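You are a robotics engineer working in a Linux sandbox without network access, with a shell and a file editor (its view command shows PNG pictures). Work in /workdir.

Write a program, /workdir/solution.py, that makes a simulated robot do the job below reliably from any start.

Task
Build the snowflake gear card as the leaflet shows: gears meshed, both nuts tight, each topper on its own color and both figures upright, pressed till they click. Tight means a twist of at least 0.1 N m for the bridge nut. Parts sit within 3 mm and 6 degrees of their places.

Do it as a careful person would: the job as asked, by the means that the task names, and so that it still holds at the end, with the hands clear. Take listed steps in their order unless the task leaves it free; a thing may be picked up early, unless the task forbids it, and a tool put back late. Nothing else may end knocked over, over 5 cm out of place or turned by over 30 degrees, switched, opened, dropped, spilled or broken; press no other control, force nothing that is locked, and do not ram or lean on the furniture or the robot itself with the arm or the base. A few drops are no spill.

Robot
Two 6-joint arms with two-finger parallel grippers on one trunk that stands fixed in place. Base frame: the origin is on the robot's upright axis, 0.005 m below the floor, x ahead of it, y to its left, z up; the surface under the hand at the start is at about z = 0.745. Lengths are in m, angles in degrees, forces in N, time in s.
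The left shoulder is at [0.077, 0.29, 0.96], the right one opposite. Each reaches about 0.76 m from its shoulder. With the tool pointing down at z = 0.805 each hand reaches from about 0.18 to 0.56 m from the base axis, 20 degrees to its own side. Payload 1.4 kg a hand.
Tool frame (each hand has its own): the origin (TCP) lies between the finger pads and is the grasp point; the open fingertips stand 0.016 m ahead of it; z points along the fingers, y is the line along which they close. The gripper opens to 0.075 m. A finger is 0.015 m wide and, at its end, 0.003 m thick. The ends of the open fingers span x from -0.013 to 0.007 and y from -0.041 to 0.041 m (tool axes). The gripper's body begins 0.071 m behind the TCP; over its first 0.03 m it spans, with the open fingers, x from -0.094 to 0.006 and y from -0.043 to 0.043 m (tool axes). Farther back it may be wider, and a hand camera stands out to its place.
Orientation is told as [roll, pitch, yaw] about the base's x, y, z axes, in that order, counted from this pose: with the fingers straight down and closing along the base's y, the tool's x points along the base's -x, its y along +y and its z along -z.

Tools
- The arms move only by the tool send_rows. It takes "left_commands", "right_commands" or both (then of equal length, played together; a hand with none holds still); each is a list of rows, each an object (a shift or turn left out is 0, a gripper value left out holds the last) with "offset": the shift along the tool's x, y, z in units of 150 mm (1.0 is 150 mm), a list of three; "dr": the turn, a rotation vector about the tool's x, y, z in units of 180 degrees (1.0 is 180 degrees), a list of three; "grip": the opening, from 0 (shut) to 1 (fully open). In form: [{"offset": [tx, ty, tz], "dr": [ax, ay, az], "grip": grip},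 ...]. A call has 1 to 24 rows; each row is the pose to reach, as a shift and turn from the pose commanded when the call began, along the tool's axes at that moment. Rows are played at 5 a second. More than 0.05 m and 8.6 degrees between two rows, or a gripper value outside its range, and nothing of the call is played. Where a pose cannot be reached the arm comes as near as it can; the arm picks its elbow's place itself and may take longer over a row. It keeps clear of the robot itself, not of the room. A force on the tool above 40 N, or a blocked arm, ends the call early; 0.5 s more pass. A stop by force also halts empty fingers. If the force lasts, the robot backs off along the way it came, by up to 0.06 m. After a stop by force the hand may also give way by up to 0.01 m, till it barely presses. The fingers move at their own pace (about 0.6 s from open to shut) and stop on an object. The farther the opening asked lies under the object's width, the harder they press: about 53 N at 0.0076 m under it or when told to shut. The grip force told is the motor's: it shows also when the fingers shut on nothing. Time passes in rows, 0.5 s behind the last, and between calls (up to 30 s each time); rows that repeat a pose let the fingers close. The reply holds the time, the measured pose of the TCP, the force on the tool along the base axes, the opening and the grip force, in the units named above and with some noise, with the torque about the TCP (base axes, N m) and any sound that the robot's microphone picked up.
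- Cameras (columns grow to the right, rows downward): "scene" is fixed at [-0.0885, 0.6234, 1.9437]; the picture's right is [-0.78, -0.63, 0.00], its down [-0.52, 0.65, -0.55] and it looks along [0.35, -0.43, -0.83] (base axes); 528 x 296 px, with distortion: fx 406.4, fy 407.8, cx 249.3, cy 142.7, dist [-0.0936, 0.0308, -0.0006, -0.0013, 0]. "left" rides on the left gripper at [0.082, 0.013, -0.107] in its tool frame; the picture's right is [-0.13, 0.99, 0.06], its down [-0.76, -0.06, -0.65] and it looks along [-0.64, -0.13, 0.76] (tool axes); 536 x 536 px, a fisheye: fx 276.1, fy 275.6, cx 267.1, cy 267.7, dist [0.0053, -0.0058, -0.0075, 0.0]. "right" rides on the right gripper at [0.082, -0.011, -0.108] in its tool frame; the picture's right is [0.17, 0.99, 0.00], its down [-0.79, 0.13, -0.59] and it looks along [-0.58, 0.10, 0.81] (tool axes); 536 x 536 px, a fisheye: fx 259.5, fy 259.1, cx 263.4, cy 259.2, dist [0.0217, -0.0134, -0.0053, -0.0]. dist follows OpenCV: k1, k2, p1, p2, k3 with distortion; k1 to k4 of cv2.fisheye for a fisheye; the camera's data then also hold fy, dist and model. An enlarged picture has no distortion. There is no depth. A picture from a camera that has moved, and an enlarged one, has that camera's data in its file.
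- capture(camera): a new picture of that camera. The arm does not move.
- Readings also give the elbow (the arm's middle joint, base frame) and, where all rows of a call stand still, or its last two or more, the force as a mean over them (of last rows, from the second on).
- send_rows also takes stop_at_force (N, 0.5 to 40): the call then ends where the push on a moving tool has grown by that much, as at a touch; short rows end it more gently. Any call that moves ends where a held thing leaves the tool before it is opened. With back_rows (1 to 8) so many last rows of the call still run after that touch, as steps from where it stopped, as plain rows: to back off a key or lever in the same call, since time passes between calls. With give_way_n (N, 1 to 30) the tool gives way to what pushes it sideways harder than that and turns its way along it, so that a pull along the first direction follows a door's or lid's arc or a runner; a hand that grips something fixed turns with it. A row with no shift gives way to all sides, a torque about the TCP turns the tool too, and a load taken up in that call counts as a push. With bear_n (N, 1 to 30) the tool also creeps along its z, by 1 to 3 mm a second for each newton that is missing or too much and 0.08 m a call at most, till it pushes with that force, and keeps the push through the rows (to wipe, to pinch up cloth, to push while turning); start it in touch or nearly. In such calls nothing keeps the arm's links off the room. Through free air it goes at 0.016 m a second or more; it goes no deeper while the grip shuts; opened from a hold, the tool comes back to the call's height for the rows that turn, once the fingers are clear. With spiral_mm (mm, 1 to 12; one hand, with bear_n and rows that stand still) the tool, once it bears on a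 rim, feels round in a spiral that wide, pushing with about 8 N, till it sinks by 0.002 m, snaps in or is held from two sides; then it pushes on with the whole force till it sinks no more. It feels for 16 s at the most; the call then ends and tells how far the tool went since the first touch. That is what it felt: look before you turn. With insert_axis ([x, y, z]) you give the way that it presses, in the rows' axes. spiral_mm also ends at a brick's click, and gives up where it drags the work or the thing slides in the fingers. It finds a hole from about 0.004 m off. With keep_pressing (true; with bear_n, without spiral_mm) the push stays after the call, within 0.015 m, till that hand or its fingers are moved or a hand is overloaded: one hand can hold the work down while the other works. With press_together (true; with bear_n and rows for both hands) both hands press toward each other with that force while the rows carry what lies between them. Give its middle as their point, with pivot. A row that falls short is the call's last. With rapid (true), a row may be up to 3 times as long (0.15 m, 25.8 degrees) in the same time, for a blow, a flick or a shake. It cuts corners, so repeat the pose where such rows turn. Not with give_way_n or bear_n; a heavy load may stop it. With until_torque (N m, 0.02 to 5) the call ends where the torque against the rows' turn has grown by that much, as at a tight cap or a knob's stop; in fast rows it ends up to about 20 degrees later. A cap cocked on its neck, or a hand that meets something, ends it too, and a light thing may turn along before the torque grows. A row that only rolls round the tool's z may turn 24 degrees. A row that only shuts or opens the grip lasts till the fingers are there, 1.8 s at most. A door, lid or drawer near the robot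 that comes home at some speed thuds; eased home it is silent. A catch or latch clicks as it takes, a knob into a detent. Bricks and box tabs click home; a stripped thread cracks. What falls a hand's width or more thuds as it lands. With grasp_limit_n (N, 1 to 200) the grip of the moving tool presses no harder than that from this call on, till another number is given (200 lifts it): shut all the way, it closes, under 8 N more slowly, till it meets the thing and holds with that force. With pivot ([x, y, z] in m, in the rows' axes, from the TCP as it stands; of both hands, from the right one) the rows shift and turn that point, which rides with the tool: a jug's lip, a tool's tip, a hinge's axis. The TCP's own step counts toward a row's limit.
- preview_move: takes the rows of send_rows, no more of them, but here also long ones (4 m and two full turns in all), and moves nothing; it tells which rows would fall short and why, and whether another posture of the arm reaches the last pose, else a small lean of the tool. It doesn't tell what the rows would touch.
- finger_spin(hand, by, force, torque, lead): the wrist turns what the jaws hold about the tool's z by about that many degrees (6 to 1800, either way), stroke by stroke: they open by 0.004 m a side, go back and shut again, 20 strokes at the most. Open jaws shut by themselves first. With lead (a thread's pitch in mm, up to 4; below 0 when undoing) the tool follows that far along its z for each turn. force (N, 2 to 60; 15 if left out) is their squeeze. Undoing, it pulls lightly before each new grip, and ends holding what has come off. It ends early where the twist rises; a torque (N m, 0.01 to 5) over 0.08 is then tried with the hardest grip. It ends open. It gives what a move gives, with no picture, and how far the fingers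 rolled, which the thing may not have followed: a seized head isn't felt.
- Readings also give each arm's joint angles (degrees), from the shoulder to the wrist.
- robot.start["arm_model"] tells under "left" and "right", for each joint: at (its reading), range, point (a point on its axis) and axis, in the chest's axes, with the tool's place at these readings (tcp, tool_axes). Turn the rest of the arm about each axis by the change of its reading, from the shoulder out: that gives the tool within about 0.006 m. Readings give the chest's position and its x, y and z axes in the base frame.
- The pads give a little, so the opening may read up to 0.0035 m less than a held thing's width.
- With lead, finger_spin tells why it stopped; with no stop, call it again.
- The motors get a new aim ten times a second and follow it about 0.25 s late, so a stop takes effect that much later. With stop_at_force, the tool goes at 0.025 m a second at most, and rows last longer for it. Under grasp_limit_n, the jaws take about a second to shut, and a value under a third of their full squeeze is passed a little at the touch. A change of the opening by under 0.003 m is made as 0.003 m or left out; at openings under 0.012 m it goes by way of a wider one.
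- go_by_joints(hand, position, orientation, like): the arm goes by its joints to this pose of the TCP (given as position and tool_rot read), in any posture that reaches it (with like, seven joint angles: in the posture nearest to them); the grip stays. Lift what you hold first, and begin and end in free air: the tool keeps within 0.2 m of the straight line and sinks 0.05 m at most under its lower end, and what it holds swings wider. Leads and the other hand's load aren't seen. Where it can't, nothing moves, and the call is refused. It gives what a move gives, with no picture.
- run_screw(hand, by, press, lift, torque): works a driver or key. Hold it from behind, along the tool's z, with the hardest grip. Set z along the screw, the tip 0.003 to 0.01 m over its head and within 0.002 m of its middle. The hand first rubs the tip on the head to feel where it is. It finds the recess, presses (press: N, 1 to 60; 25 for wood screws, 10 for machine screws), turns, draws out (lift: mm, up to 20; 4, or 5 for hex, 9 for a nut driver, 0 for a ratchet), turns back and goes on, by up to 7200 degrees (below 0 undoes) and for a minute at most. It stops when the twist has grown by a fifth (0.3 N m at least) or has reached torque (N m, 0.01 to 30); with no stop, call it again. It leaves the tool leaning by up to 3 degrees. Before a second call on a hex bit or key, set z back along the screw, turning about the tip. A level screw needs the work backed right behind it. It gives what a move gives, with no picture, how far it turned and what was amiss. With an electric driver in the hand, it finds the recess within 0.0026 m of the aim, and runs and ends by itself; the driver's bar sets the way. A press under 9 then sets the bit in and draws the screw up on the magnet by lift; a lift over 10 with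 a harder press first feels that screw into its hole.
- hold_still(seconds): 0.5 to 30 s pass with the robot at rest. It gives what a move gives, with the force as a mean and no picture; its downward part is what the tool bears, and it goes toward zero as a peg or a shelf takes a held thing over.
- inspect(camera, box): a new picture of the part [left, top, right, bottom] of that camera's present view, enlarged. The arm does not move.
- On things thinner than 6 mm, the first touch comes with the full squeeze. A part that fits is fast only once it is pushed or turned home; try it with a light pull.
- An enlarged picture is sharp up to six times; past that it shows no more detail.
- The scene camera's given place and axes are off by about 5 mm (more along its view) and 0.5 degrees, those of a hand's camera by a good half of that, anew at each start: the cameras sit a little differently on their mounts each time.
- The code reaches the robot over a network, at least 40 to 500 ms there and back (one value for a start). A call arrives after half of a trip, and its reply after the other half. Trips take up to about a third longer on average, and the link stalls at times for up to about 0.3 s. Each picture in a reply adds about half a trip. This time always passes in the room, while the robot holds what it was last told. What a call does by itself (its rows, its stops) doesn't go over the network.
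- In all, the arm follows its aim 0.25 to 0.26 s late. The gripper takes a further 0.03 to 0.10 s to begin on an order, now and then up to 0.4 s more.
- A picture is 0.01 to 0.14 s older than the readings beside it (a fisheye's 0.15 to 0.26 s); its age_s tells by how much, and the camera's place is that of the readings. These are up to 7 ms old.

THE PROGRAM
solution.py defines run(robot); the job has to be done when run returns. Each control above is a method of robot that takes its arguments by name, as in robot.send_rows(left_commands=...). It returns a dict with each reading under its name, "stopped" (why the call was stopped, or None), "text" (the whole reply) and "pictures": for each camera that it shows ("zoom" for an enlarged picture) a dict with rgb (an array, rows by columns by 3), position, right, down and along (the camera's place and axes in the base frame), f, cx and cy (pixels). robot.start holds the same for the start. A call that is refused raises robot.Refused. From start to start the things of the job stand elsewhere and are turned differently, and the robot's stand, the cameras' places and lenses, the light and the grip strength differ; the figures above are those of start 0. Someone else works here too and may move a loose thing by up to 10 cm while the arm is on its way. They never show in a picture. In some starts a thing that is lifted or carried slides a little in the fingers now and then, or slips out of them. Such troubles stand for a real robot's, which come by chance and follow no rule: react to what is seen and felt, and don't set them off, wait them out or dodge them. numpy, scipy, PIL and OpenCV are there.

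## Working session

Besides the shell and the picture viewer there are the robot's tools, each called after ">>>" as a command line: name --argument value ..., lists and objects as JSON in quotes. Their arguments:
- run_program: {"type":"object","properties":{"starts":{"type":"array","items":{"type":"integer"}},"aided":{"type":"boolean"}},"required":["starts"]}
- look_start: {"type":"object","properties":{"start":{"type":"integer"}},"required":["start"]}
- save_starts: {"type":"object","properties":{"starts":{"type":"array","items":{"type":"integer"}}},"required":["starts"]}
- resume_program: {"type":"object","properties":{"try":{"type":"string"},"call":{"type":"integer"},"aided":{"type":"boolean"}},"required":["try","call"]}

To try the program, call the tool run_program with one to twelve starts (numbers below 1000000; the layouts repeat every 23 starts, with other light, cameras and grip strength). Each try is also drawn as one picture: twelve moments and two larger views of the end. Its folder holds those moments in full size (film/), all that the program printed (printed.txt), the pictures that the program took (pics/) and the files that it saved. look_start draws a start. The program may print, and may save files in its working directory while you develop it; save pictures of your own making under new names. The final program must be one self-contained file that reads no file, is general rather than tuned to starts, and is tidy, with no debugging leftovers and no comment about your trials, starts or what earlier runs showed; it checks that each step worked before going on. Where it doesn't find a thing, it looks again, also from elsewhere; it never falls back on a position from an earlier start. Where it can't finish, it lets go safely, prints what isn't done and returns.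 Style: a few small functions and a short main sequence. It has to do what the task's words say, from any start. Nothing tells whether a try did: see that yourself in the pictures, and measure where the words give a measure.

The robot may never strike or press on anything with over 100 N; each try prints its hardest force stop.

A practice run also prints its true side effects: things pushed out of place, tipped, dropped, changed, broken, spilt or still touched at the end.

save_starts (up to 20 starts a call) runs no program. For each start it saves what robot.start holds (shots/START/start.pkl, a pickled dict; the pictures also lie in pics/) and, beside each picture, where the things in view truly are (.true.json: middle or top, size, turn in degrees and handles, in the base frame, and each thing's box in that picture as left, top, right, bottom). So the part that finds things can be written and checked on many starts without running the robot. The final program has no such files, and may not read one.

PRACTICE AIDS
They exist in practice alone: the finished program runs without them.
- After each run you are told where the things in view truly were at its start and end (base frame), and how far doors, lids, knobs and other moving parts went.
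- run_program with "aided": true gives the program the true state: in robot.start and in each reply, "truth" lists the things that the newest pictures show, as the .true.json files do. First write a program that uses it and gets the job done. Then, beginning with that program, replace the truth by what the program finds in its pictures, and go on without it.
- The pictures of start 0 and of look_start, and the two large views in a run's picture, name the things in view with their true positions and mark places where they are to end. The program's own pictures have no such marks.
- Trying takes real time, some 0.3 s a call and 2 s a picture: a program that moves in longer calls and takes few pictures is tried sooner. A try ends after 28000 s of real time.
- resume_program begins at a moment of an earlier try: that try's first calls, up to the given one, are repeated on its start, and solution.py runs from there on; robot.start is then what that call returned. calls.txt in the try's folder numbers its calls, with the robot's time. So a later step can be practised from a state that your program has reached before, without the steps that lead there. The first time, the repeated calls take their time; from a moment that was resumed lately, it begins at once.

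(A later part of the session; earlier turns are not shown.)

```bash
cd /workdir && cat src/g_handle.py src/h_main.py
```

```text
# ---------------------------------------------------------------- handling parts

def unseen_turn(kind, pose):
    """The share of a pose's turn after which a part of that kind looks the same."""
    return yaw(pose) - (kind.period and wrap(yaw(pose), kind.period))


def track(bench, arm, part, least=.55):
    """Corrects a part's pose by a close look. Tells whether it was there."""
    kind, unit, before = part.kind, bench.unit, part.pose
    plane = before @ frame(kind.mark * unit)
    shot = arm.look() if kind is STRIP else arm.zoom(plane[:3, 3], kind.radius * unit + 14)
    fits = [fit(shot, kind, inv(shot.pose) @ before, unit, reaches + (8, 5, 3, 2), (4, 4, 3, .06, .06, .1))
            for reaches in ((), (16, 12), (32, 24, 16, 12))]
    fits = [(shot.pose @ seen, share) for seen, share in fits]
    if max(share for _, share in fits) < kind.bars[1] + .12:
        hints = [pose for on in (plane, frame(plane[:3, 3])) for _, _, pose in leads(shot, [kind], on, 50, unit)[:2]]
        fits += [found for found in (settle(shot, kind, pose, unit) for pose in hints) if same_place(part, Part(kind, found[0]), unit)]
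    pose, share = max(fits, key=lambda found: found[1])
    LOG("  track %.2f %d" % (share, len(fits)), (pose - before)[:3, 3], rotvec(inv(before) @ pose) / DEG, "tilt %.1f" % (tilt(pose) / DEG))
    SHOW(shot, kind, inv(shot.pose) @ pose)
    if share < least:
        return False
    part.pose = pose @ frame(turn=-Z * unseen_turn(kind, inv(before) @ pose))
    return True


class Load:
    """A part in a hand. `held` is its pose in the hand, `seat` the pose that it is meant for on the card."""

    def __init__(self, bench, arm, part, held, seat):
        self.bench, self.arm, self.part, self.held, self.seat = bench, arm, part, held, seat
        self.arm.clicked = False

    def hand(self, height=0, turn=0, aside=0j):
        """Where the hand is when the part is that far off its seat."""
        return self.bench.card @ frame((aside.real, aside.imag, height)) @ self.seat @ frame(turn=Z * turn) @ inv(self.held)

    def offset(self):
        """How far the part is off its seat: height, turn, aside."""
        pose = inv(self.bench.card) @ self.arm.pose @ self.held
        x, y, z = (pose - self.seat)[:3, 3]
        return z, yaw(inv(self.seat) @ pose), x + 1j * y

    def move(self, steps, **options):
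        """Moves the part through offsets from its seat."""
        self.arm.follow([self.arm.solve(self.hand(*step)) for step in steps], **options)
        LOG("   at", np.array([self.offset()[2].real, self.offset()[2].imag, self.offset()[0]]), self.arm.twist)

    def look(self):
        """Sees how the part sits in the hand."""
        self.part.pose = self.arm.pose @ self.held
        if self.arm.width < 5 or not track(self.bench, self.arm, self.part, .33):
            raise Trouble("the part is not in the hand as it should be")
        self.held = inv(self.arm.pose) @ self.part.pose
        LOG("  seen", (inv(self.bench.card) @ self.part.pose - self.seat)[:3, 3], rotvec(inv(self.bench.card @ self.seat) @ self.part.pose) / DEG)

    def carry(self, height):
        """Carries the part to that height over its seat, turned the way that suits the arm best."""
        bench, kind = self.bench, self.part.kind
        step = 5 * DEG if kind in (SPACER, NUT, TOPPER) else kind.period
        seats = self.seat @ np.array([frame(turn=Z * angle) for angle in np.arange(0, 2 * np.pi - .01, step)])
        costs = awkwardness(bench, self.arm, bench.card @ seats @ inv(self.held), self.part)
        LOG("  carry %.1f" % costs.min())
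        if costs.min() == np.inf:
            raise Trouble("the part's place is out of reach")
        self.seat = seats[costs.argmin()]
        bench.travel(self.arm, self.hand(height), load=apply(self.held, kind.edges[::4, :3] * (1, 1, 0) * bench.unit))

    def lift(self):
        self.arm.lift(30)
        self.look()

    def let_go(self):
        """Opens the hand. Tells whether the part is then seen between the fingers."""
        self.part.pose, self.bench.load = self.arm.pose @ self.held, None
        self.arm.grip(self.arm.width + 2 * PLAY + 2)
        return track(self.bench, self.arm, self.part)


def on_pin(bench, part, goal):
    """Whether a part is well down on the pin at its goal."""
    x, y, z = (part.pose - goal)[:3, 3]
    return np.hypot(x, y) < 6 and z < part.kind.slide.mean() * bench.unit


def sight(bench, arm, part):
    """Looks at a loose part. If it is no longer there, forgets it and looks around that place."""
    if not track(bench, arm, part):
        bench.loose.remove(part)
        point = np.r_[apply(part.pose, part.kind.mark * bench.unit)[:2], bench.card[2, 3] + 2]
        bench.overlook(arm, point, 300)
        bench.learn(bench.spot(arm.zoom(point, 120), point, 150))
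        raise Trouble("the part is not where it was")


def examine(bench, part):
    arm = bench.nearest_arm(part.pose[:3, 3])
    bench.overlook(arm, part.pose[:3, 3], 210, lean=10 * DEG, ahead=15 * DEG)
    if Part(CARD, bench.card).gap(part.pose[:3, 3], bench.unit) < 40:
        bench.see_card(arm)
    sight(bench, arm, part)


def take(bench, part, goal):
    """Grips a part in a way that suits its goal."""
    cost, arm, grip, width = best_grip(bench, part, goal)
    LOG("PICK", part.kind.name, part.colour, "%.1f" % cost, arm.name, "lean %.0f roll %.0f" % (np.arcsin(-grip[2, 0]) / DEG, grip[2, 1] / DEG), part.pose[:3, 3])
    if cost == np.inf:
        raise Trouble("the part cannot be taken")
    above, snug = (part.kind.height - part.kind.holds[0, 2]) * bench.unit + 9, width + 2 * PLAY
    roomy = snug + 2 * np.clip(bench.clearance(apply(part.pose @ grip, hand_points(arm, snug + 8)), part) - 1, 0, 4)
    bench.travel(arm, raised(part.pose @ grip, above + 14), opening=roomy + 20)
    sight(bench, arm, part)
    arm.glide(raised(part.pose @ grip, above), opening=roomy)
    bias = np.zeros(3)
    for opening in (roomy, snug, snug - 2, snug - 3):
        miss = arm.lower(part.pose @ grip, above, bias, opening=opening)
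        if norm(miss / (2.5, 2.5, 1.5)) < 1:
            break
        bias -= .6 * np.clip(miss, -3, 3)
    arm.grip(0)
    LOG("  gripped %.1f of %.1f" % (arm.width, width), (arm.pose - part.pose @ grip)[:3, 3])
    if abs(arm.width + PAD_GIVE - width) > 4:
        raise Trouble("the fingers missed the part")
    bench.load = Load(bench, arm, part, inv(arm.pose) @ part.pose, inv(bench.card) @ goal)
    return bench.load


def put_down(load):
    """Sets a held part down at a free place."""
    load.carry(25)
    with contextlib.suppress(Trouble):
        load.look()
    load.arm.lower(load.hand(), 25, -2 * Z)
    load.let_go()
    load.arm.lift(40)


def relay(bench, part, place):
    if place is None:
        raise Trouble("there is no way to move the " + part.kind.name)
    load = take(bench, part, place)
    load.lift()
    put_down(load)


def set_aside(bench, part):
    examine(bench, part)
    relay(bench, part, best_stop(bench, part)[1])


def seek(bench, kind, colour, goal):
    """The loose part of a kind and colour nearest to a goal. If none is known: looks again, also under the strip."""
    for turn in (50, -50, 0, None):
        if parts := [part for part in bench.loose if part.kind is kind and part.colour == colour]:
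            return min(parts, key=lambda part: norm((part.pose - goal)[:3, 3]))
        if turn is None:
            raise LookupError(f"the {kind.name} is nowhere to be seen")
        for strip in [part for part in bench.loose if part.kind is STRIP and not turn]:
            set_aside(bench, strip)
        survey(bench, turn * DEG)


def clear_the_way(bench, part, seat):
    """Moves what hems a part in, or the part itself, till one grip will take it to its seat."""
    for _ in range(5):
        examine(bench, part)
        if on_pin(bench, part, goal := bench.card @ seat):
            return
        if covers := [other for room, other in neighbours(bench, part, range(2, 25, 2)) if room < -1]:
            set_aside(bench, covers[0])
            continue
        direct = best_grip(bench, part, goal)[0]
        detour, stop = best_stop(bench, part, goal)
        LOG("WAY", part.kind.name, "%.1f %.1f" % (direct, detour))
        close = [other for room, other in neighbours(bench, part, [0]) if room < 30]
        if close and min(direct, detour) > TIGHT_SPOT:
            set_aside(bench, close[0])
        elif detour < direct:
            relay(bench, part, stop)
        else:
            return


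def fetch(bench, part, seat):
    """Takes a part and carries it over its pin, unless it is on that already."""
    load = take(bench, part, bench.card @ seat)
    if on_pin(bench, part, bench.card @ seat):
        load.seat = seat @ frame(turn=Z * unseen_turn(part.kind, inv(bench.card @ seat) @ part.pose))
    else:
        load.lift()
        load.carry(part.kind.slide[0] * bench.unit + 20)
        bench.find_card(load.arm)
        load.look()
    return load


def press_home(load, most):
    """Presses a part harder and harder, by that many newtons at the most, till it clicks. Tells whether it did."""
    for force in range(8, min(most, 36) + 1, 7):
        if load.arm.clicked:
            break
        with contextlib.suppress(Stopped):
            load.arm.press(force)
        LOG("   press", force, load.arm.clicked)
    load.arm.relax()
    return load.arm.clicked


def rub(load, height, middle, heading):
    """Rubs a part about, and turns it to and fro, on what holds it up."""
    kind, share = load.part.kind, np.arange(1, 23) / 22
    twist = kind.period / 2 if kind in GEARS else 1 * DEG if kind.period > np.pi else 3 * DEG
    sweeps = 4 * np.sin(4 * np.pi * share) * np.exp(1j * (np.pi * share + heading))
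    load.move(zip(itertools.repeat(height - 5), twist * np.sin(2 * np.pi * share), middle + sweeps))


def slide_on(load):
    """Lowers a part over its pin. Where it is held up, rubs it about, and tries anew a little to the side."""
    tip, foot = load.part.kind.slide * load.bench.unit
    height, bias = min(tip, load.offset()[0]), 0j

    def down():
        return load.offset()[0] < foot + 1.5

    def home(force):
        return press_home(load, force) if load.part.kind in SNAPPING else down()

    for attempt in range(12):
        aim, top = .35 * attempt ** .5 * np.exp(2.4j * attempt), max(height, foot + 4) + 6
        load.arm.glide(load.hand(top, 0, aim + bias), 5)
        load.bench.find_card(load.arm)
        load.look()
        caught = down()                                   # the card has come up with the part
        load.move([(top + (foot - 1 - top) * share, 0, aim + bias) for share in np.r_[0, 0, eased(int((top - foot) / 2) + 3)]])
        height, _, aside = load.offset()
        if home(36 if caught else 8) or caught:
            LOG("  ON after", attempt, caught)
            return
        rub(load, height, aim, attempt)
        height, bias = load.offset()[0], .7 * bias + .35 * (aim - aside)
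        if home(15 + 7 * attempt):
            LOG("  ON after", attempt, "rubbed")
            return
    raise Trouble("the part does not go on")


def clear_hands(bench):
    """Opens the hands where they are, lifts them and parks them."""
    for arm in bench.arms:
        with contextlib.suppress(Trouble):
            arm.relax()
            arm.grip(arm.width + 2 * PLAY + 2)
            arm.lift(40 * (arm.pose[2, 3] < 850))
    for arm in bench.arms:
        with contextlib.suppress(Trouble):
            bench.park(arm)
    bench.load = bench.working = None


def unload(load):
    """Gets rid of a part that is still held: leaves it on its pin if it is there, or else puts it down."""
    bench, part = load.bench, load.part
    part.pose = load.arm.pose @ load.held
    if load.arm.clicked and part.kind in SNAPPING:
        bench.add(part, load.seat)
    elif load.arm.width > 3 and not on_pin(bench, part, bench.card @ load.seat):
        places = free_places(bench, part)
        for place in places[awkwardness(bench, load.arm, places @ inv(load.held), part).argsort()[:9:2]]:
            with contextlib.suppress(Trouble):
                load.seat = inv(bench.card) @ place
                load.arm.lift(30 * (load.offset()[0] < 50))
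                return put_down(load)


def recover(bench):
    """After a mishap: empties and clears the hands, and finds the card again."""
    if bench.load:
        unload(bench.load)
    clear_hands(bench)
    for arm in bench.arms:
        with contextlib.suppress(Trouble):
            bench.travel(arm, overview_pose(arm), opening=75)
            return bench.find_card(arm)


# ---------------------------------------------------------------- tightening a nut

HOLDING_FORCE = 14    # N on the card
SEATING_TWIST = .13   # N m at which a stroke ends
TIGHT_TWIST = .2      # N m beyond the joints' friction


def hold_card(bench, arm, swept):
    pose = holding_pose(bench, arm, swept)
    bench.travel(arm, raised(bench.card @ pose, 40), opening=0)
    bench.find_card(arm)
    arm.lower(bench.card @ pose, 40, -Z)
    arm.press(HOLDING_FORCE)


def nut_height(load):
    """How high the nut between the open fingers stands over its seat."""
    bench, arm = load.bench, load.arm
    bench.find_card(arm)
    pose = bench.card @ bench.built[load.part]
    shot = arm.zoom(apply(pose, Z * 8), 26)
    seen, share = max((fit(shot, NUT, inv(shot.pose) @ pose, bench.unit, reaches + (8, 5, 3, 2), (.3, .3, 2, 1e-3, 1e-3, 1e-4))
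                       for reaches in ((), (16, 12), (32, 24, 16, 12))), key=lambda found: found[1])
    height = (inv(bench.card @ load.seat) @ shot.pose @ seen)[2, 3]
    LOG("  nut %.2f" % share, (inv(bench.card @ load.seat) @ shot.pose @ seen)[:3, 3], pose[:2, 3])
    if share < .4:
        SHOW(shot, NUT, seen)
        raise Trouble("the nut is not on its stud")
    bench.built[load.part] = raised(load.seat, height)
    return height


def pull_tight(load, span, friction):
    """Turns a seated nut on in small steps, as far as the stroke goes. Tells whether the twist was reached."""
    load.arm.partner.press(HOLDING_FORCE)
    height, turn, aside = load.offset()
    turn = wrap(turn + span / 2) - span / 2
    for angle in np.arange(turn, max(-span, turn - 36 * DEG), -3 * DEG):
        load.move([(height, angle, aside)])
        if load.arm.twist - friction > TIGHT_TWIST:
            return True
    return False


def run_down(load, span):
    """Turns a nut stroke by stroke till it is tight."""
    bench, arm, frictions = load.bench, load.arm, [.05]
    home, opening, shares = bench.card @ load.seat, arm.width, np.linspace(0, 1, round(span / HEADINGS[1]) + 1)
    for _ in range(int(12 * 2 * np.pi / span)):
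        if not np.any(arm.partner.strain):
            arm.partner.press(HOLDING_FORCE)
        height = nut_height(load)
        homeward = np.clip((inv(bench.card) @ home - load.seat)[:2, 3], -4, 4) @ (1, 1j)
        load.move([(height,)])
        arm.grip(0)
        options = {"rapid": True} if height > 2 else {"until_torque": SEATING_TWIST}
        try:
            load.move([(height - share, -span * share, homeward * share) for share in shares[1:]], **options)
            frictions.append(arm.twist)
        except Stopped:
            if pull_tight(load, span, np.median(frictions)):
                arm.grip(opening)
                return nut_height(load) < 1.5
        arm.grip(opening)
        turn = wrap(load.offset()[1] + span / 2) - span / 2
        load.move([(height, turn * share) for share in shares[-2::-1]], rapid=True)
    return False


# ---------------------------------------------------------------- the leaflet's steps

def accept(bench, part, seat):
    """Counts a part as fitted if it sits right on its pin; a nut may stand high yet. Tells whether it does."""
    off = inv(bench.card @ seat) @ part.pose
    right = on_pin(bench, part, bench.card @ seat) and tilt(off) < 5 * DEG and (part.kind is NUT or norm(off[:3, 3]) < 3)
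    if right:
        bench.add(part, seat @ frame(Z * off[2, 3], Z * yaw(off)))
    return right


def fit_part(bench, kind, spot, height=0, turn=0, colour=None):
    """Fetches a part and puts it on its pin at a spot of the card."""
    seat = frame(np.array([*spot, height]) * bench.unit, Z * turn)
    if any(part.kind is kind and norm((place - seat)[:2, 3]) < 5 for part, place in bench.built.items()):
        return
    part = seek(bench, kind, colour, bench.card @ seat)
    clear_the_way(bench, part, seat)
    if kind not in SNAPPING and accept(bench, part, seat):
        return
    load = fetch(bench, part, seat)
    slide_on(load)
    if kind in SNAPPING and load.arm.clicked:
        bench.add(part, load.seat)
    seen = load.let_go() and bench.see_card(load.arm)
    LOG("  FREE", seen, (inv(bench.card @ load.seat) @ part.pose)[:3, 3], rotvec(inv(bench.card @ load.seat) @ part.pose) / DEG)
    load.arm.lift(40)
    if not (part in bench.built or seen and accept(bench, part, seat)):
        raise Trouble("the part does not sit right")


def fit_gear(bench, n):
    """Puts gear n on its pin, turned so that its teeth fall into the gaps of the one before."""
    turn = 0
    for part, seat in bench.built.items():
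        if n and part.kind is GEARS[n - 1]:
            line = np.arctan2(*np.subtract(PINS[n], PINS[n - 1])[::-1])
            turn = line + np.pi + (np.pi + (line - yaw(seat)) * TEETH[n - 1]) / TEETH[n]
    fit_part(bench, GEARS[n], PINS[n], turn=turn)


def tighten(bench, side):
    """Screws the nut on one side down, while the other hand holds the card."""
    arm = bench.arms[side]
    nut = next(part for part, seat in bench.built.items() if part.kind is NUT and seat[0, 3] * arm.side < 0)
    grip, span = widest_stroke(bench, arm, nut)
    seat = raised(bench.built[nut], NUT_SEAT * bench.unit - bench.built[nut][2, 3])
    load, opening = Load(bench, arm, nut, inv(grip), seat), NUT.holds[0, 4] * bench.unit + 13
    swept = np.vstack([apply(load.hand(0, turn), hand_points(arm, opening)) for turn in np.linspace(0, -span, 13)])
    hold_card(bench, arm.partner, swept)
    bench.swing(arm, raised(nut.pose @ grip, 30), opening=opening)
    bench.find_card(arm)
    arm.lower(nut.pose @ grip, 30)
    if not run_down(load, span):
        raise Trouble("the nut does not come tight on the strip")
    clear_hands(bench)


def leaflet_steps():
    """Each step's name, its function and that function's arguments."""
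    sides = list(enumerate(["left", "right"]))
    return [*[(colour + " gear", fit_gear, n) for n, colour in enumerate(COLOURS)],
            *[(side + " spacer", fit_part, SPACER, STUDS[n]) for n, side in sides],
            ("bridge strip", fit_part, STRIP, np.mean(STUDS, 0), SPACER.height),
            *[step for n, side in sides for step in ((side + " nut", fit_part, NUT, STUDS[n], NUT_SEAT),
                                                     (f"tightening the {side} nut", tighten, n))],
            *[(COLOURS[n] + " topper", fit_part, TOPPER, PINS[n], TOPPER_SEAT, 0, COLOURS[n]) for n in reversed(range(6))],
            ("gingerbread man", fit_part, MAN, PEGS[0]),
            ("mug", fit_part, MUG, PEGS[1])]


def persist(bench, tries, step, *arguments):
    """Does a step; after a mishap, tidies up and does it again."""
    for bench.mishaps in range(tries):
        try:
            return step(bench, *arguments)
        except Trouble:
            LOG("TROUBLE", bench.mishaps, TRACE())
            recover(bench)
            if bench.mishaps == tries - 1:
                raise


def run(robot):
    bench, to_do = Bench(robot), leaflet_steps()
    try:
        persist(bench, 3, calibrate)
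        survey(bench)
        while to_do:
            persist(bench, 8, *to_do[0][1:])
            to_do.pop(0)
        print("The card is built.")
    except (Trouble, LookupError) as trouble:
        print(f"Stopped: {trouble}. Not done: {', '.join(step[0] for step in to_do)}.")
    finally:
        clear_hands(bench)
```

```bash
cd /workdir && cat tools/dev.py && cat tools/ed.py && cat tools/snap.py && cat tools/tr.sh tools/lg.sh && cat tools/show.py && cat solution.py && ls runs | tail -30 && df -h . | tail -1
```

```text
import sys,pickle,glob,types,cv2,time,traceback,numpy as np
cv2.setNumThreads(1)
np.set_printoptions(suppress=True,linewidth=220,precision=2)
def source(): return ''.join(open(f).read() for f in sorted(glob.glob('/workdir/src/[a-z]_*.py'))).rstrip()+'\n'
def load(path=None):
    if path is None:
        import os; path='/tmp/lib_%d.py'%os.getpid(); open(path,'w').write(source())
    m=types.ModuleType('lib'); sys.modules['lib']=m; m.LOG=m.SHOW=m.TRACK=m.TRACE=lambda *a,**k:None; exec(compile(open(path).read(),path,'exec'),m.__dict__); return m
def pack(r):
    r=dict(r)
    if r.get('pictures'): r['pictures']={k:dict(p,rgb=cv2.imencode('.png',p['rgb'],[cv2.IMWRITE_PNG_COMPRESSION,1])[1].tobytes()) for k,p in r['pictures'].items()}
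    return r
def unpack(r):
    r=dict(r)
    if r.get('pictures'): r['pictures']={k:dict(p,rgb=cv2.imdecode(np.frombuffer(p['rgb'],np.uint8),1)) for k,p in r['pictures'].items()}
    return r
class Rec:
    def __init__(s,robot):
        s.robot=robot; s.start=robot.start; s.Refused=robot.Refused; s.f=open('rec.pkl','wb'); s.n=0; s.tag=None; s.t=0; s.t0=time.time()
        pickle.dump(('start',{},pack(robot.start),None),s.f); s.out=open('log.txt','w')
    def log(s,*a): print('%d|%.0f'%(s.n,s.t),*a,file=s.out,flush=True)
    def __getattr__(s,name):
        def call(**kw):
            s.n+=1
            if time.time()-s.t0>6300: s.log('TIME CAP'); raise SystemExit
            try: r=getattr(s.robot,name)(**kw)
            except s.Refused as e:
                pickle.dump((name,kw,{'refused':str(e)},s.tag),s.f); s.log('REFUSED',name,e); raise
            s.t=r.get('time_s',s.t)
            pickle.dump((name,kw,pack(r),s.tag),s.f); s.f.flush()
            if name not in('preview_move','capture','inspect'):
                for l in r['text'].split('\n'):
                    if not l.startswith(('left_','right_','time_s','chest','left joints allow','right joints allow')): s.log('TEXT',l)
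            return r
        return call
def records(run):
    f=open(f'/workdir/runs/{run}/rec.pkl','rb')
    while 1:
        try: yield pickle.load(f)
        except (EOFError,pickle.UnpicklingError): return
class Fake:
    class Refused(Exception): pass
    def __init__(s,start): s.start=unpack(start)
def shots(L,run,want=lambda tag:True):
    """yield (n, tag, arm, shot or None, reply)"""
    it=records(run); robot=Fake(next(it)[2]); arms={h:L.Arm(robot,h) for h in('left','right')}
    for n,(name,kw,r,tag) in enumerate(it,1):
        h=kw.get('camera') or kw.get('hand') or ('left' if 'left_commands' in kw else 'right')
        if h not in arms: continue
        a=arms[h]
        if h+'_position' in r: a.read(r)
        if r.get('pictures') and want(tag): yield n,tag,a,a.shot(list(unpack(r)['pictures'].values())[0]),r
def draw(L,shot,shape,pose,unit,img=None,s=2,col=(0,255,0),mask=True):
    if img is None: img=cv2.resize(shot.rgb,None,fx=s,fy=s,interpolation=cv2.INTER_CUBIC)
    S=shape.seen_from(np.linalg.inv(pose)[:3,3]/unit); px=shot.project(L.apply(pose,S[:,:3]*unit))
    for p in px[shot.shows(L.apply(pose,S[:,:3]*unit))|(not mask)]: cv2.circle(img,tuple(int(v) for v in np.clip((p+.5)*s-.5,-1e4,1e4)*8),6,col,-1,cv2.LINE_AA,3)
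    return img
def sheet(ims,cols,path='/tmp/m.png',size=None):
    ims=[np.clip(i,0,255).astype(np.uint8) for i in ims]
    if size: ims=[cv2.resize(i,(size,int(size*i.shape[0]/i.shape[1])),interpolation=cv2.INTER_AREA) for i in ims]
    h=max(i.shape[0] for i in ims); w=max(i.shape[1] for i in ims); M=np.zeros((h*((len(ims)+cols-1)//cols),w*cols,3),np.uint8)
    for k,i in enumerate(ims): M[k//cols*h:k//cols*h+i.shape[0],k%cols*w:k%cols*w+i.shape[1]]=i if i.ndim==3 else i[...,None]
    cv2.imwrite(path,M[...,::-1])
def text(img,t,y=14,sc=.5):
    img=np.ascontiguousarray(img); cv2.putText(img,str(t),(2,y),0,sc,(0,0,0),3,cv2.LINE_AA); cv2.putText(img,str(t),(2,y),0,sc,(255,255,0),1,cv2.LINE_AA); return img
def calshots(L,run,want):
    cal=pickle.load(open(f'/workdir/runs/{run}/cal.pkl','rb')); out=[]
    for n,tag,a,shot,r in shots(L,run,want):
        setcal(a,cal); out.append((tag,shot,r.get('truth')))
    return cal,out
def setcal(a,cal):
    for k,v in zip(('errors','mount','drift','fade'),cal['arms'][a.name]): setattr(a,k,v)
def getcal(arms): return {a.name:(a.errors,a.mount,a.drift,a.fade) for a in arms}
def truth(st):
    import json; out=[]
    ls=[json.load(open(f)) for f in glob.glob(f'/workdir/shots/{st}/pics/*.true.json')]
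    ls+=[r.get('truth') or [] for _,_,r,_ in records(f'014_start{st}')]
    for l in ls:
        if isinstance(l,dict): l=l.get('things') or l.get('truth') or []
        for t in l:
            if 'centre' in t and not any(o['name']==t['name'] and np.linalg.norm(np.subtract(o['centre'],t['centre']))<.004 for o in out): out.append(t)
    return out
def kindname(n): return next((k for k in('topper','spacer','nut','strip','mug') if k in n),'gingerbread man' if 'ginger' in n else n)
def bench(L,st,robot=None):
    fs=sorted(glob.glob(f'/workdir/runs/0[3-9]*_start{st}/state_*.pkl'),key=lambda f:(-int(f.split('/')[3][:3]),int(f.split('_')[-1][:-4])))
    if fs and st!=12: return undump(L,fs[0])[0]
    run=f'014_start{st}'; cal=pickle.load(open(f'/workdir/runs/{run}/cal.pkl','rb'))
    B=L.Bench(robot or Fake(next(records(run))[2])); B.card=cal['card']; B.unit=cal['unit']
    for a in B.arms: setcal(a,cal)
    B.board,B.leaflet,P=pickle.load(open(f'/workdir/runs/{run}/map.pkl','rb')); K={k.name:k for k in L.KINDS}
    for n,pose,m,t in P:
        p=L.Part(K[n],pose@L.frame(L.X*2.6*B.unit*(n=='mug'))); p.merit,p.tint=m,t; B.loose.append(p)
    return B
def setup(robot):
    import os
    L=load(); R=Rec(robot); L.LOG=R.log; os.makedirs('show',exist_ok=True); R.st=int(os.getcwd().split('start')[-1].split('_')[0]); R.unit=None
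    def SHOW(shot,kind,T):
        im=draw(L,shot,kind,T,R.B.unit,s=1)[::-1,::-1]; cv2.imwrite('show/%04d.jpg'%R.n,text(im,f'{R.n} {kind.name}',20,.7)[...,::-1])
    L.SHOW=SHOW
    return L,R
def save_state(R,B,extra=None):
    P=lambda p:(p.kind.name,{k:v for k,v in p.__dict__.items() if k!='kind'})
    pickle.dump(dict(st=R.st,n=R.n,card=B.card,loose=[P(p) for p in B.loose],built=[(P(p),s) for p,s in B.built.items()],working=B.arms.index(B.working),extra=extra,
        arms=[{k:getattr(a,k) for k in('q','aim','slack','width')} for a in B.arms]),open('state_%d.pkl'%R.n,'wb')); R.log('STATE',R.n)
def load_state(L,R,path):
    S=pickle.load(open(path,'rb')); B=bench(L,S['st']); R.start=B.robot.start; B.robot=R; R.n=S['n']; K={k.name:k for k in L.KINDS}
    def P(x): p=L.Part(K[x[0]],None); p.__dict__.update(x[1]); return p
    for a,d in zip(B.arms,S['arms']): a.robot=R; a.__dict__.update(d)
    B.card=S['card']; B.loose=[P(x) for x in S['loose']]; B.built={P(x):s for x,s in S['built']}; B.working=B.arms[S['working']]; R.B=B
    return B,S['extra']
def pics(L,st,run,first=0):
    """calibrated shots of a (resumed) run by call number"""
    B=bench(L,st); arms={a.name:a for a in B.arms}; out={}; it=records(run); next(it)
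    for n,(name,kw,r,tag) in enumerate(it,first+1):
        h=kw.get('camera') or kw.get('hand') or ('left' if 'left_commands' in kw else 'right')
        if h not in arms: continue
        if h+'_position' in r: arms[h].read(r)
        if r.get('pictures'): out[n]=arms[h].shot(list(unpack(r)['pictures'].values())[0]); out[n].truth=r.get('truth')
    return B,out

# ---- full runs
def dump(R,B,step):
    P=lambda p:(p.kind.name,{k:v for k,v in p.__dict__.items() if k!='kind'})
    pickle.dump(dict(st=R.st,n=R.n,step=step,start=pack(B.robot.start),bench={k:v for k,v in B.__dict__.items() if k not in('robot','arms','working','loose','built','load')},loose=[P(p) for p in B.loose],built=[(P(p),s) for p,s in B.built.items()],
        working=B.working and B.working.name,arms=[{k:v for k,v in a.__dict__.items() if k not in('robot','partner')} for a in B.arms]),open('state_%d.pkl'%R.n,'wb'))
def undump(L,path,R=None):
    S=pickle.load(open(path,'rb')); F=Fake(S['start']); B=L.Bench(F); K={k.name:k for k in L.KINDS}
    if R: R.start=F.start; R.n=S['n']; R.B=B; B.robot=R
    def P(x): p=L.Part(K[x[0]],None); p.__dict__.update(x[1]); return p
    for a,d in zip(B.arms,S['arms']): a.robot=B.robot; a.__dict__.update(d)
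    B.__dict__.update(S['bench']); B.loose=[P(x) for x in S['loose']]; B.built={P(x):s for x,s in S['built']}; B.working=next((a for a in B.arms if a.name==S['working']),None)
    return B,S['step']
def full(robot,state=None,upto=None,patch=None):
    L,R=setup(robot); L.TRACE=lambda:' < '.join('%s:%d'%(f.name,f.lineno) for f in traceback.extract_tb(sys.exc_info()[2])[::-1])+' '+str(sys.exc_info()[1])
    open('lib.py','w').write(source()); tf=open('follow.pkl','wb'); cur={}
    def TRACK(arm,path=None,lead=None):
        if path is not None: cur.update(q0=arm.q,aim0=arm.aim,path=np.array(path),lead=lead)
        else: pickle.dump(dict(cur,n=R.n,arm=arm.name,q=arm.q,aim=arm.aim,by=[f.name for f in traceback.extract_stack()[-5:-2]]),tf); tf.flush()
    L.TRACK=TRACK; steps=L.leaflet_steps(); first=0; persist=L.persist
    if state:
        B,first=undump(L,state,R); L.calibrate=lambda b:None; survey=L.survey
        def skip(b): L.survey=survey
        L.survey=skip
    else: R.B=B=L.Bench(R)
    L.Bench=lambda r:B; L.leaflet_steps=lambda:steps[first:upto]; k=[first]
    def P(bench,tries,step,*a):
        if step is not L.calibrate: dump(R,B,k[0]); R.log('=== STEP',k[0],steps[k[0]][0],'cpu %.0f'%time.process_time()); k[0]+=1
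        return persist(bench,tries,step,*a)
    L.persist=P
    if patch: patch(L,R,B)
    try: L.run(R)
    except SystemExit: print('time cap')
    except Exception: R.log(traceback.format_exc()); print(traceback.format_exc()[-600:])
    R.log('END')
def replay(L,run,ns=None,first=0):
    """yield (n, bench at the step's start with the arms of call n, shot)"""
    states={int(f.split('_')[-1][:-4]):f for f in glob.glob(f'/workdir/runs/{run}/state_*.pkl')}; B=None; it=records(run); next(it)
    if first: B,_=undump(L,states[first])
    for n,(name,kw,r,tag) in enumerate(it,first+1):
        if B:
            for a in B.arms:
                if a.name+'_position' in r: a.read(r)
            if r.get('pictures') and (ns is None or n in ns):
                s=next(a for a in B.arms if a.name==kw['camera']).shot(list(unpack(r)['pictures'].values())[0]); s.truth=r.get('truth'); yield n,B,s
        if n in states: B,_=undump(L,states[n])
        if ns is not None and n>max(ns,default=0): return
def loglines(run): return [(int(l.split('|')[0]),l.split(' ',1)[1].strip()) for l in open(f'/workdir/runs/{run}/log.txt') if l[0].isdigit() and ' ' in l]
def sub(p,a,b):
    p='/workdir/'+p; s=open(p).read(); assert s.count(a)==1,(p,a,s.count(a)); open(p,'w').write(s.replace(a,b))
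def cut(p,a,b,new):
    p='/workdir/'+p; s=open(p).read(); i=s.index(a); j=s.index(b,i) if b else len(s); open(p,'w').write(s[:i]+new+s[j:])
A,B,C,D,E,F,G,H='src/a_core.py','src/b_vision.py','src/c_kit.py','src/d_calib.py','src/e_bench.py','src/f_plan.py','src/g_handle.py','src/h_main.py'
"""replays a run with its own lib and notes the state at each see_card / track / nut_height call -> snaps.pkl"""
import sys,copy; sys.path.insert(0,'/workdir/tools')
from dev import *
class End(BaseException): pass
class Play:
    class Refused(Exception): pass
    def __init__(s,run): s.it=records(run); next(s.it); s.k=0
    def __getattr__(s,name):
        def call(**kw):
            s.n+=1
            while s.k<s.n:
                r=next(s.it,None); s.k+=1
                if r is None: raise End
            if r[0]!=name: print('diverged',s.n); raise End
            if 'refused' in r[2]: raise s.Refused(r[2]['refused'])
            return unpack(r[2])
        return call
def make(run):
    L=load(f'/workdir/runs/{run}/lib.py'); R=Play(run); f=min(glob.glob(f'/workdir/runs/{run}/state_*.pkl'),key=lambda f:int(f.split('_')[-1][:-4])); B,_=undump(L,f,R); out=[]
    P=lambda p:(p.kind.name,{k:v for k,v in p.__dict__.items() if k!='kind'})
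    def note(what,**k): out.append(dict(what=what,n=R.n+1,card=B.card,loose=[P(p) for p in B.loose],built=[(P(p),s) for p,s in B.built.items()],
        load=B.load and (B.load.arm.name,B.loose.index(B.load.part) if B.load.part in B.loose else None,B.load.held,B.load.seat),arms=[{k:getattr(a,k) for k in('q','slack','width')} for a in B.arms],**k))
    sc,tr,nh,sv=B.see_card,L.track,L.nut_height,L.survey
    B.see_card=lambda arm:(note('card',arm=arm.name),sc(arm))[1]
    L.track=lambda b,arm,part,*a,**k:(note('track',arm=arm.name,part=P(part),by=sys._getframe(1).f_code.co_name),tr(b,arm,part,*a,**k),out[-1].update(after=part.pose))[1]
    L.calibrate=lambda b:None; L.survey=lambda b:setattr(L,'survey',sv); L.Bench=lambda r:B
    try: L.run(R)
    except End: pass
    pickle.dump((f,out),open(f'/workdir/runs/{run}/snaps.pkl','wb')); print(run,len(out))
def snaps(L,run,want):
    f,S=pickle.load(open(f'/workdir/runs/{run}/snaps.pkl','rb')); R=Play(run); B,_=undump(L,f,R); K={k.name:k for k in L.KINDS}
    def P(x): p=L.Part(K[x[0]],None); p.__dict__.update(x[1]); return p
    for s in S:
        if not want(s): continue
        R.n=s['n']-1; B.card=s['card']; B.loose=[P(x) for x in s['loose']]; B.built={P(x):t for x,t in s['built']}; A={a.name:a for a in B.arms}
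        for a,d in zip(B.arms,s['arms']): a.__dict__.update(d)
        l=s['load']; B.load=L.Load(B,A[l[0]],B.loose[l[1]],l[2],l[3]) if l and l[1] is not None else None
        yield s,B,A[s['arm']],P(s['part']) if 'part' in s else None
if __name__=='__main__':
    for r in sys.argv[1:]: make(r)
#!/bin/bash
# troubles of a batch
for r in $(ls -d /workdir/runs/$1_start* | sort -V); do echo "## $(basename $r) $(stat -c %y $r/log.txt | cut -c12-16)"; awk '/=== STEP/{s=$4" "$5" "$6" "$7} /TROUBLE|Traceback|REFUSED|Error|TEXT (stopped|heard)/ && !/torque grew|heard: snap$/{print "["s"]",$0}' $r/log.txt | sed -E 's/ < persist:[0-9]+//; s/:[0-9]+//g; s/; the commanded pose is now the measured one//; s/ cpu\]/]/' | cut -c1-${W:-170} | head -${N:-6}; done
#!/bin/bash
awk -F'|' -v a=$2 -v b=$3 '$1>=a && $1<=b' /workdir/runs/$1/log.txt | grep -vE "${4:-NOTHING}" | sed -E 's/\|[0-9]+//; s/  */ /g; s/\[ /[/g; s/ \]/]/g; s/ < persist:[0-9]+//; s/:[0-9]+//g; s/; the commanded pose is now the measured one//' | cut -c1-${W:-150}
import sys,glob; sys.path.insert(0,'/workdir/tools')
from dev import *
# show.py size run:lo:hi ...
size=int(sys.argv[1]); F=[]
for a in sys.argv[2:]:
    run,lo,hi=a.split(':'); F+=[(run,f) for f in sorted(glob.glob(f'/workdir/runs/{run}/show/*.jpg')) if int(lo)<=int(f[-8:-4])<=int(hi)]
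sheet([text(cv2.imread(f)[...,::-1],r[9:],45,.7) for r,f in F],min(len(F),1800//size),size=size); print(len(F))
import sys; sys.path.insert(0,'/workdir/tools')
from dev import *
def run(robot): full(robot)
026_start12
027_start12
028_start12
029_start12
030_start12
031_start12
032_start0
032_start1
032_start10
032_start11
032_start2
032_start3
032_start4
032_start5
032_start6
032_start7
032_start8
032_start9
033_start10
033_start11
033_start23
033_start24
033_start25
033_start28
033_start29
033_start3
033_start30
033_start31
033_start32
033_start4
/dev/vda        252G  6.2G   76G   8% /
```

```bash
cd /workdir && cat tools/mock.py && cat /tmp/p3.py && ls; ls runs/033_start3 | head -30; ls shots | head -50
```

```text
"""kinematic stand-in for the robot: only catches Python errors and counts rows"""
import sys; sys.path.insert(0,'/workdir/tools')
from dev import *
L=load(); from lib import *
def go(st,fail=0):
    B=bench(L,st); F=B.robot; A={a.name:a for a in B.arms}; cmd={h:a.chain(a.aim,False) for h,a in A.items()}; q={h:a.q for h,a in A.items()}; w={h:.075 for h in A}; S=dict(t=0,n=0,h=7.,tw=0); rng=np.random.default_rng(st); out=[]
    def reply(stop=None):
        r=dict(text='heard: snap' if any(np.any(a.strain) for a in B.arms) else '',stopped=stop); S['n']+=1; S['t']+=.9
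        for h,a in A.items():
            T=a.chain(q[h],False); r.update({h+'_position':T[:3,3]/1000,h+'_tool_rot':Rotation.from_matrix((T@frame(turn=Y*np.pi))[:3,:3]).as_euler('xyz',degrees=True),h+'_gripper_width':max(w[h],S.get("w",11)/1000),h+'_torque':[0,0,S['tw']]})
        return r
    def send_rows(until_torque=None,rapid=False,**kw):
        for h,a in A.items():
            o=cmd[h]
            for row in kw.get(h+'_commands',[])[:5 if until_torque and S['h']<1 else 99]:
                T=o@frame(np.multiply(row['offset'],150),np.multiply(row['dr'],np.pi)); d=inv(cmd[h])@T; k=3 if rapid else 1; assert norm(d[:3,3])<50*k and norm(rotvec(d))<8.6*DEG*k
                cmd[h]=T; aim=a.joints(T)+L.SAG; q[h]=np.clip(q[h],aim-L.FRICTION,aim+L.FRICTION); w[h]=row.get('grip',w[h]/.075)*.075; S['t']+=.2
        if until_torque and S['h']<1: S['tw']=.4; return reply('the torque grew')
        return reply('a held thing left' if rng.random()<fail/10 else None)
    def go_by_joints(hand,position,orientation): cmd[hand]=A[hand].read_pose({hand+'_position':position,hand+'_tool_rot':orientation}); q[hand]=A[hand].joints(cmd[hand]); return reply()
    F.send_rows,F.go_by_joints=send_rows,go_by_joints
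    def nh(load):
        if S['tw']: S['tw'],S['h']=0,7.; return .5
        S['h']-=.5; return S['h']
    all_=list(B.loose)
    def bg(*a): r=best_grip(*a); S['w']=r[3]-1.7; return r
    L.best_grip=bg
    def sv(b,turn=0): b.loose=[p for p in all_ if p not in b.built]
    L.track=lambda *a,**k:rng.random()>=fail; B.spot=lambda *a:[]; L.Arm.zoom=lambda *a:None; B.see_card=lambda arm:rng.random()>=fail/3; L.nut_height=nh; L.calibrate=lambda b:[a.resync(a.solve(parking_pose(a))) for a in b.arms]; L.survey=sv; keep=L.Bench; L.Bench=lambda r:B
    L.TRACE=lambda:str(sys.exc_info()[1]); L.LOG=lambda *a:a[0]=='TROUBLE' and out.append(a[2][:24])
    try: L.run(F)
    finally: L.Bench=keep
    print(st,S,out)
for s in sys.argv[2:]: go(int(s),float(sys.argv[1]))
import sys; sys.path.insert(0,'/workdir/tools')
from dev import *
L=load(); from lib import *
for st in map(int,sys.argv[1:]):
    B=bench(L,st); u=B.unit
    for n,k in enumerate(GEARS): B.add(next(p for p in B.loose if p.kind is k),frame(np.array([*PINS[n],0])*u))
    for s in STUDS: B.add(next(p for p in B.loose if p.kind is SPACER),frame(np.array([*s,0])*u))
    p=next(p for p in B.loose if p.kind is STRIP); goal=B.card@frame(np.array([0,20.2,9.3])*u)
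    print(st,'strip',p.pose[:3,3],yaw(p.pose)/DEG,tilt(p.pose)/DEG,'board',B.board[0][2,3])
    def show(t,s):
        c=carry_costs(B,p,t,s); i=np.unravel_index(c.argmin(),c.shape); print('   %.1f'%c.min(),'LR'[i[0]],STRIP.holds[i[1],[0,3]],round(LEANS[i[2]//4]/DEG),EVASIONS[i[2]%4],'own %.1f take %.1f set %.1f'%(grips(STRIP,u)[1][i[1:]],t[i],s[i]))
    t,s=grip_costs(B,p,p.pose),grip_costs(B,p,goal); z=np.zeros_like(t); show(t,z); show(z,s); show(t,s)
    d,stop=best_stop(B,p,goal); m=grip_costs(B,p,stop); print("  stop",d,stop[:3,3],yaw(stop)/DEG); show(t,m); show(m,s)
pics
runs
shots
solution.py
src
start0
tools
calls.txt
film
film.png
follow.pkl
lib.py
log.txt
printed.txt
rec.pkl
show
solution.py
state_107.pkl
state_128.pkl
state_148.pkl
state_174.pkl
state_194.pkl
state_215.pkl
state_243.pkl
state_265.pkl
state_296.pkl
state_340.pkl
state_455.pkl
state_598.pkl
state_619.pkl
state_811.pkl
state_834.pkl
state_856.pkl
state_879.pkl
state_901.pkl
state_924.pkl
0
1
10
11
12
2
3
4
5
6
7
8
9
```

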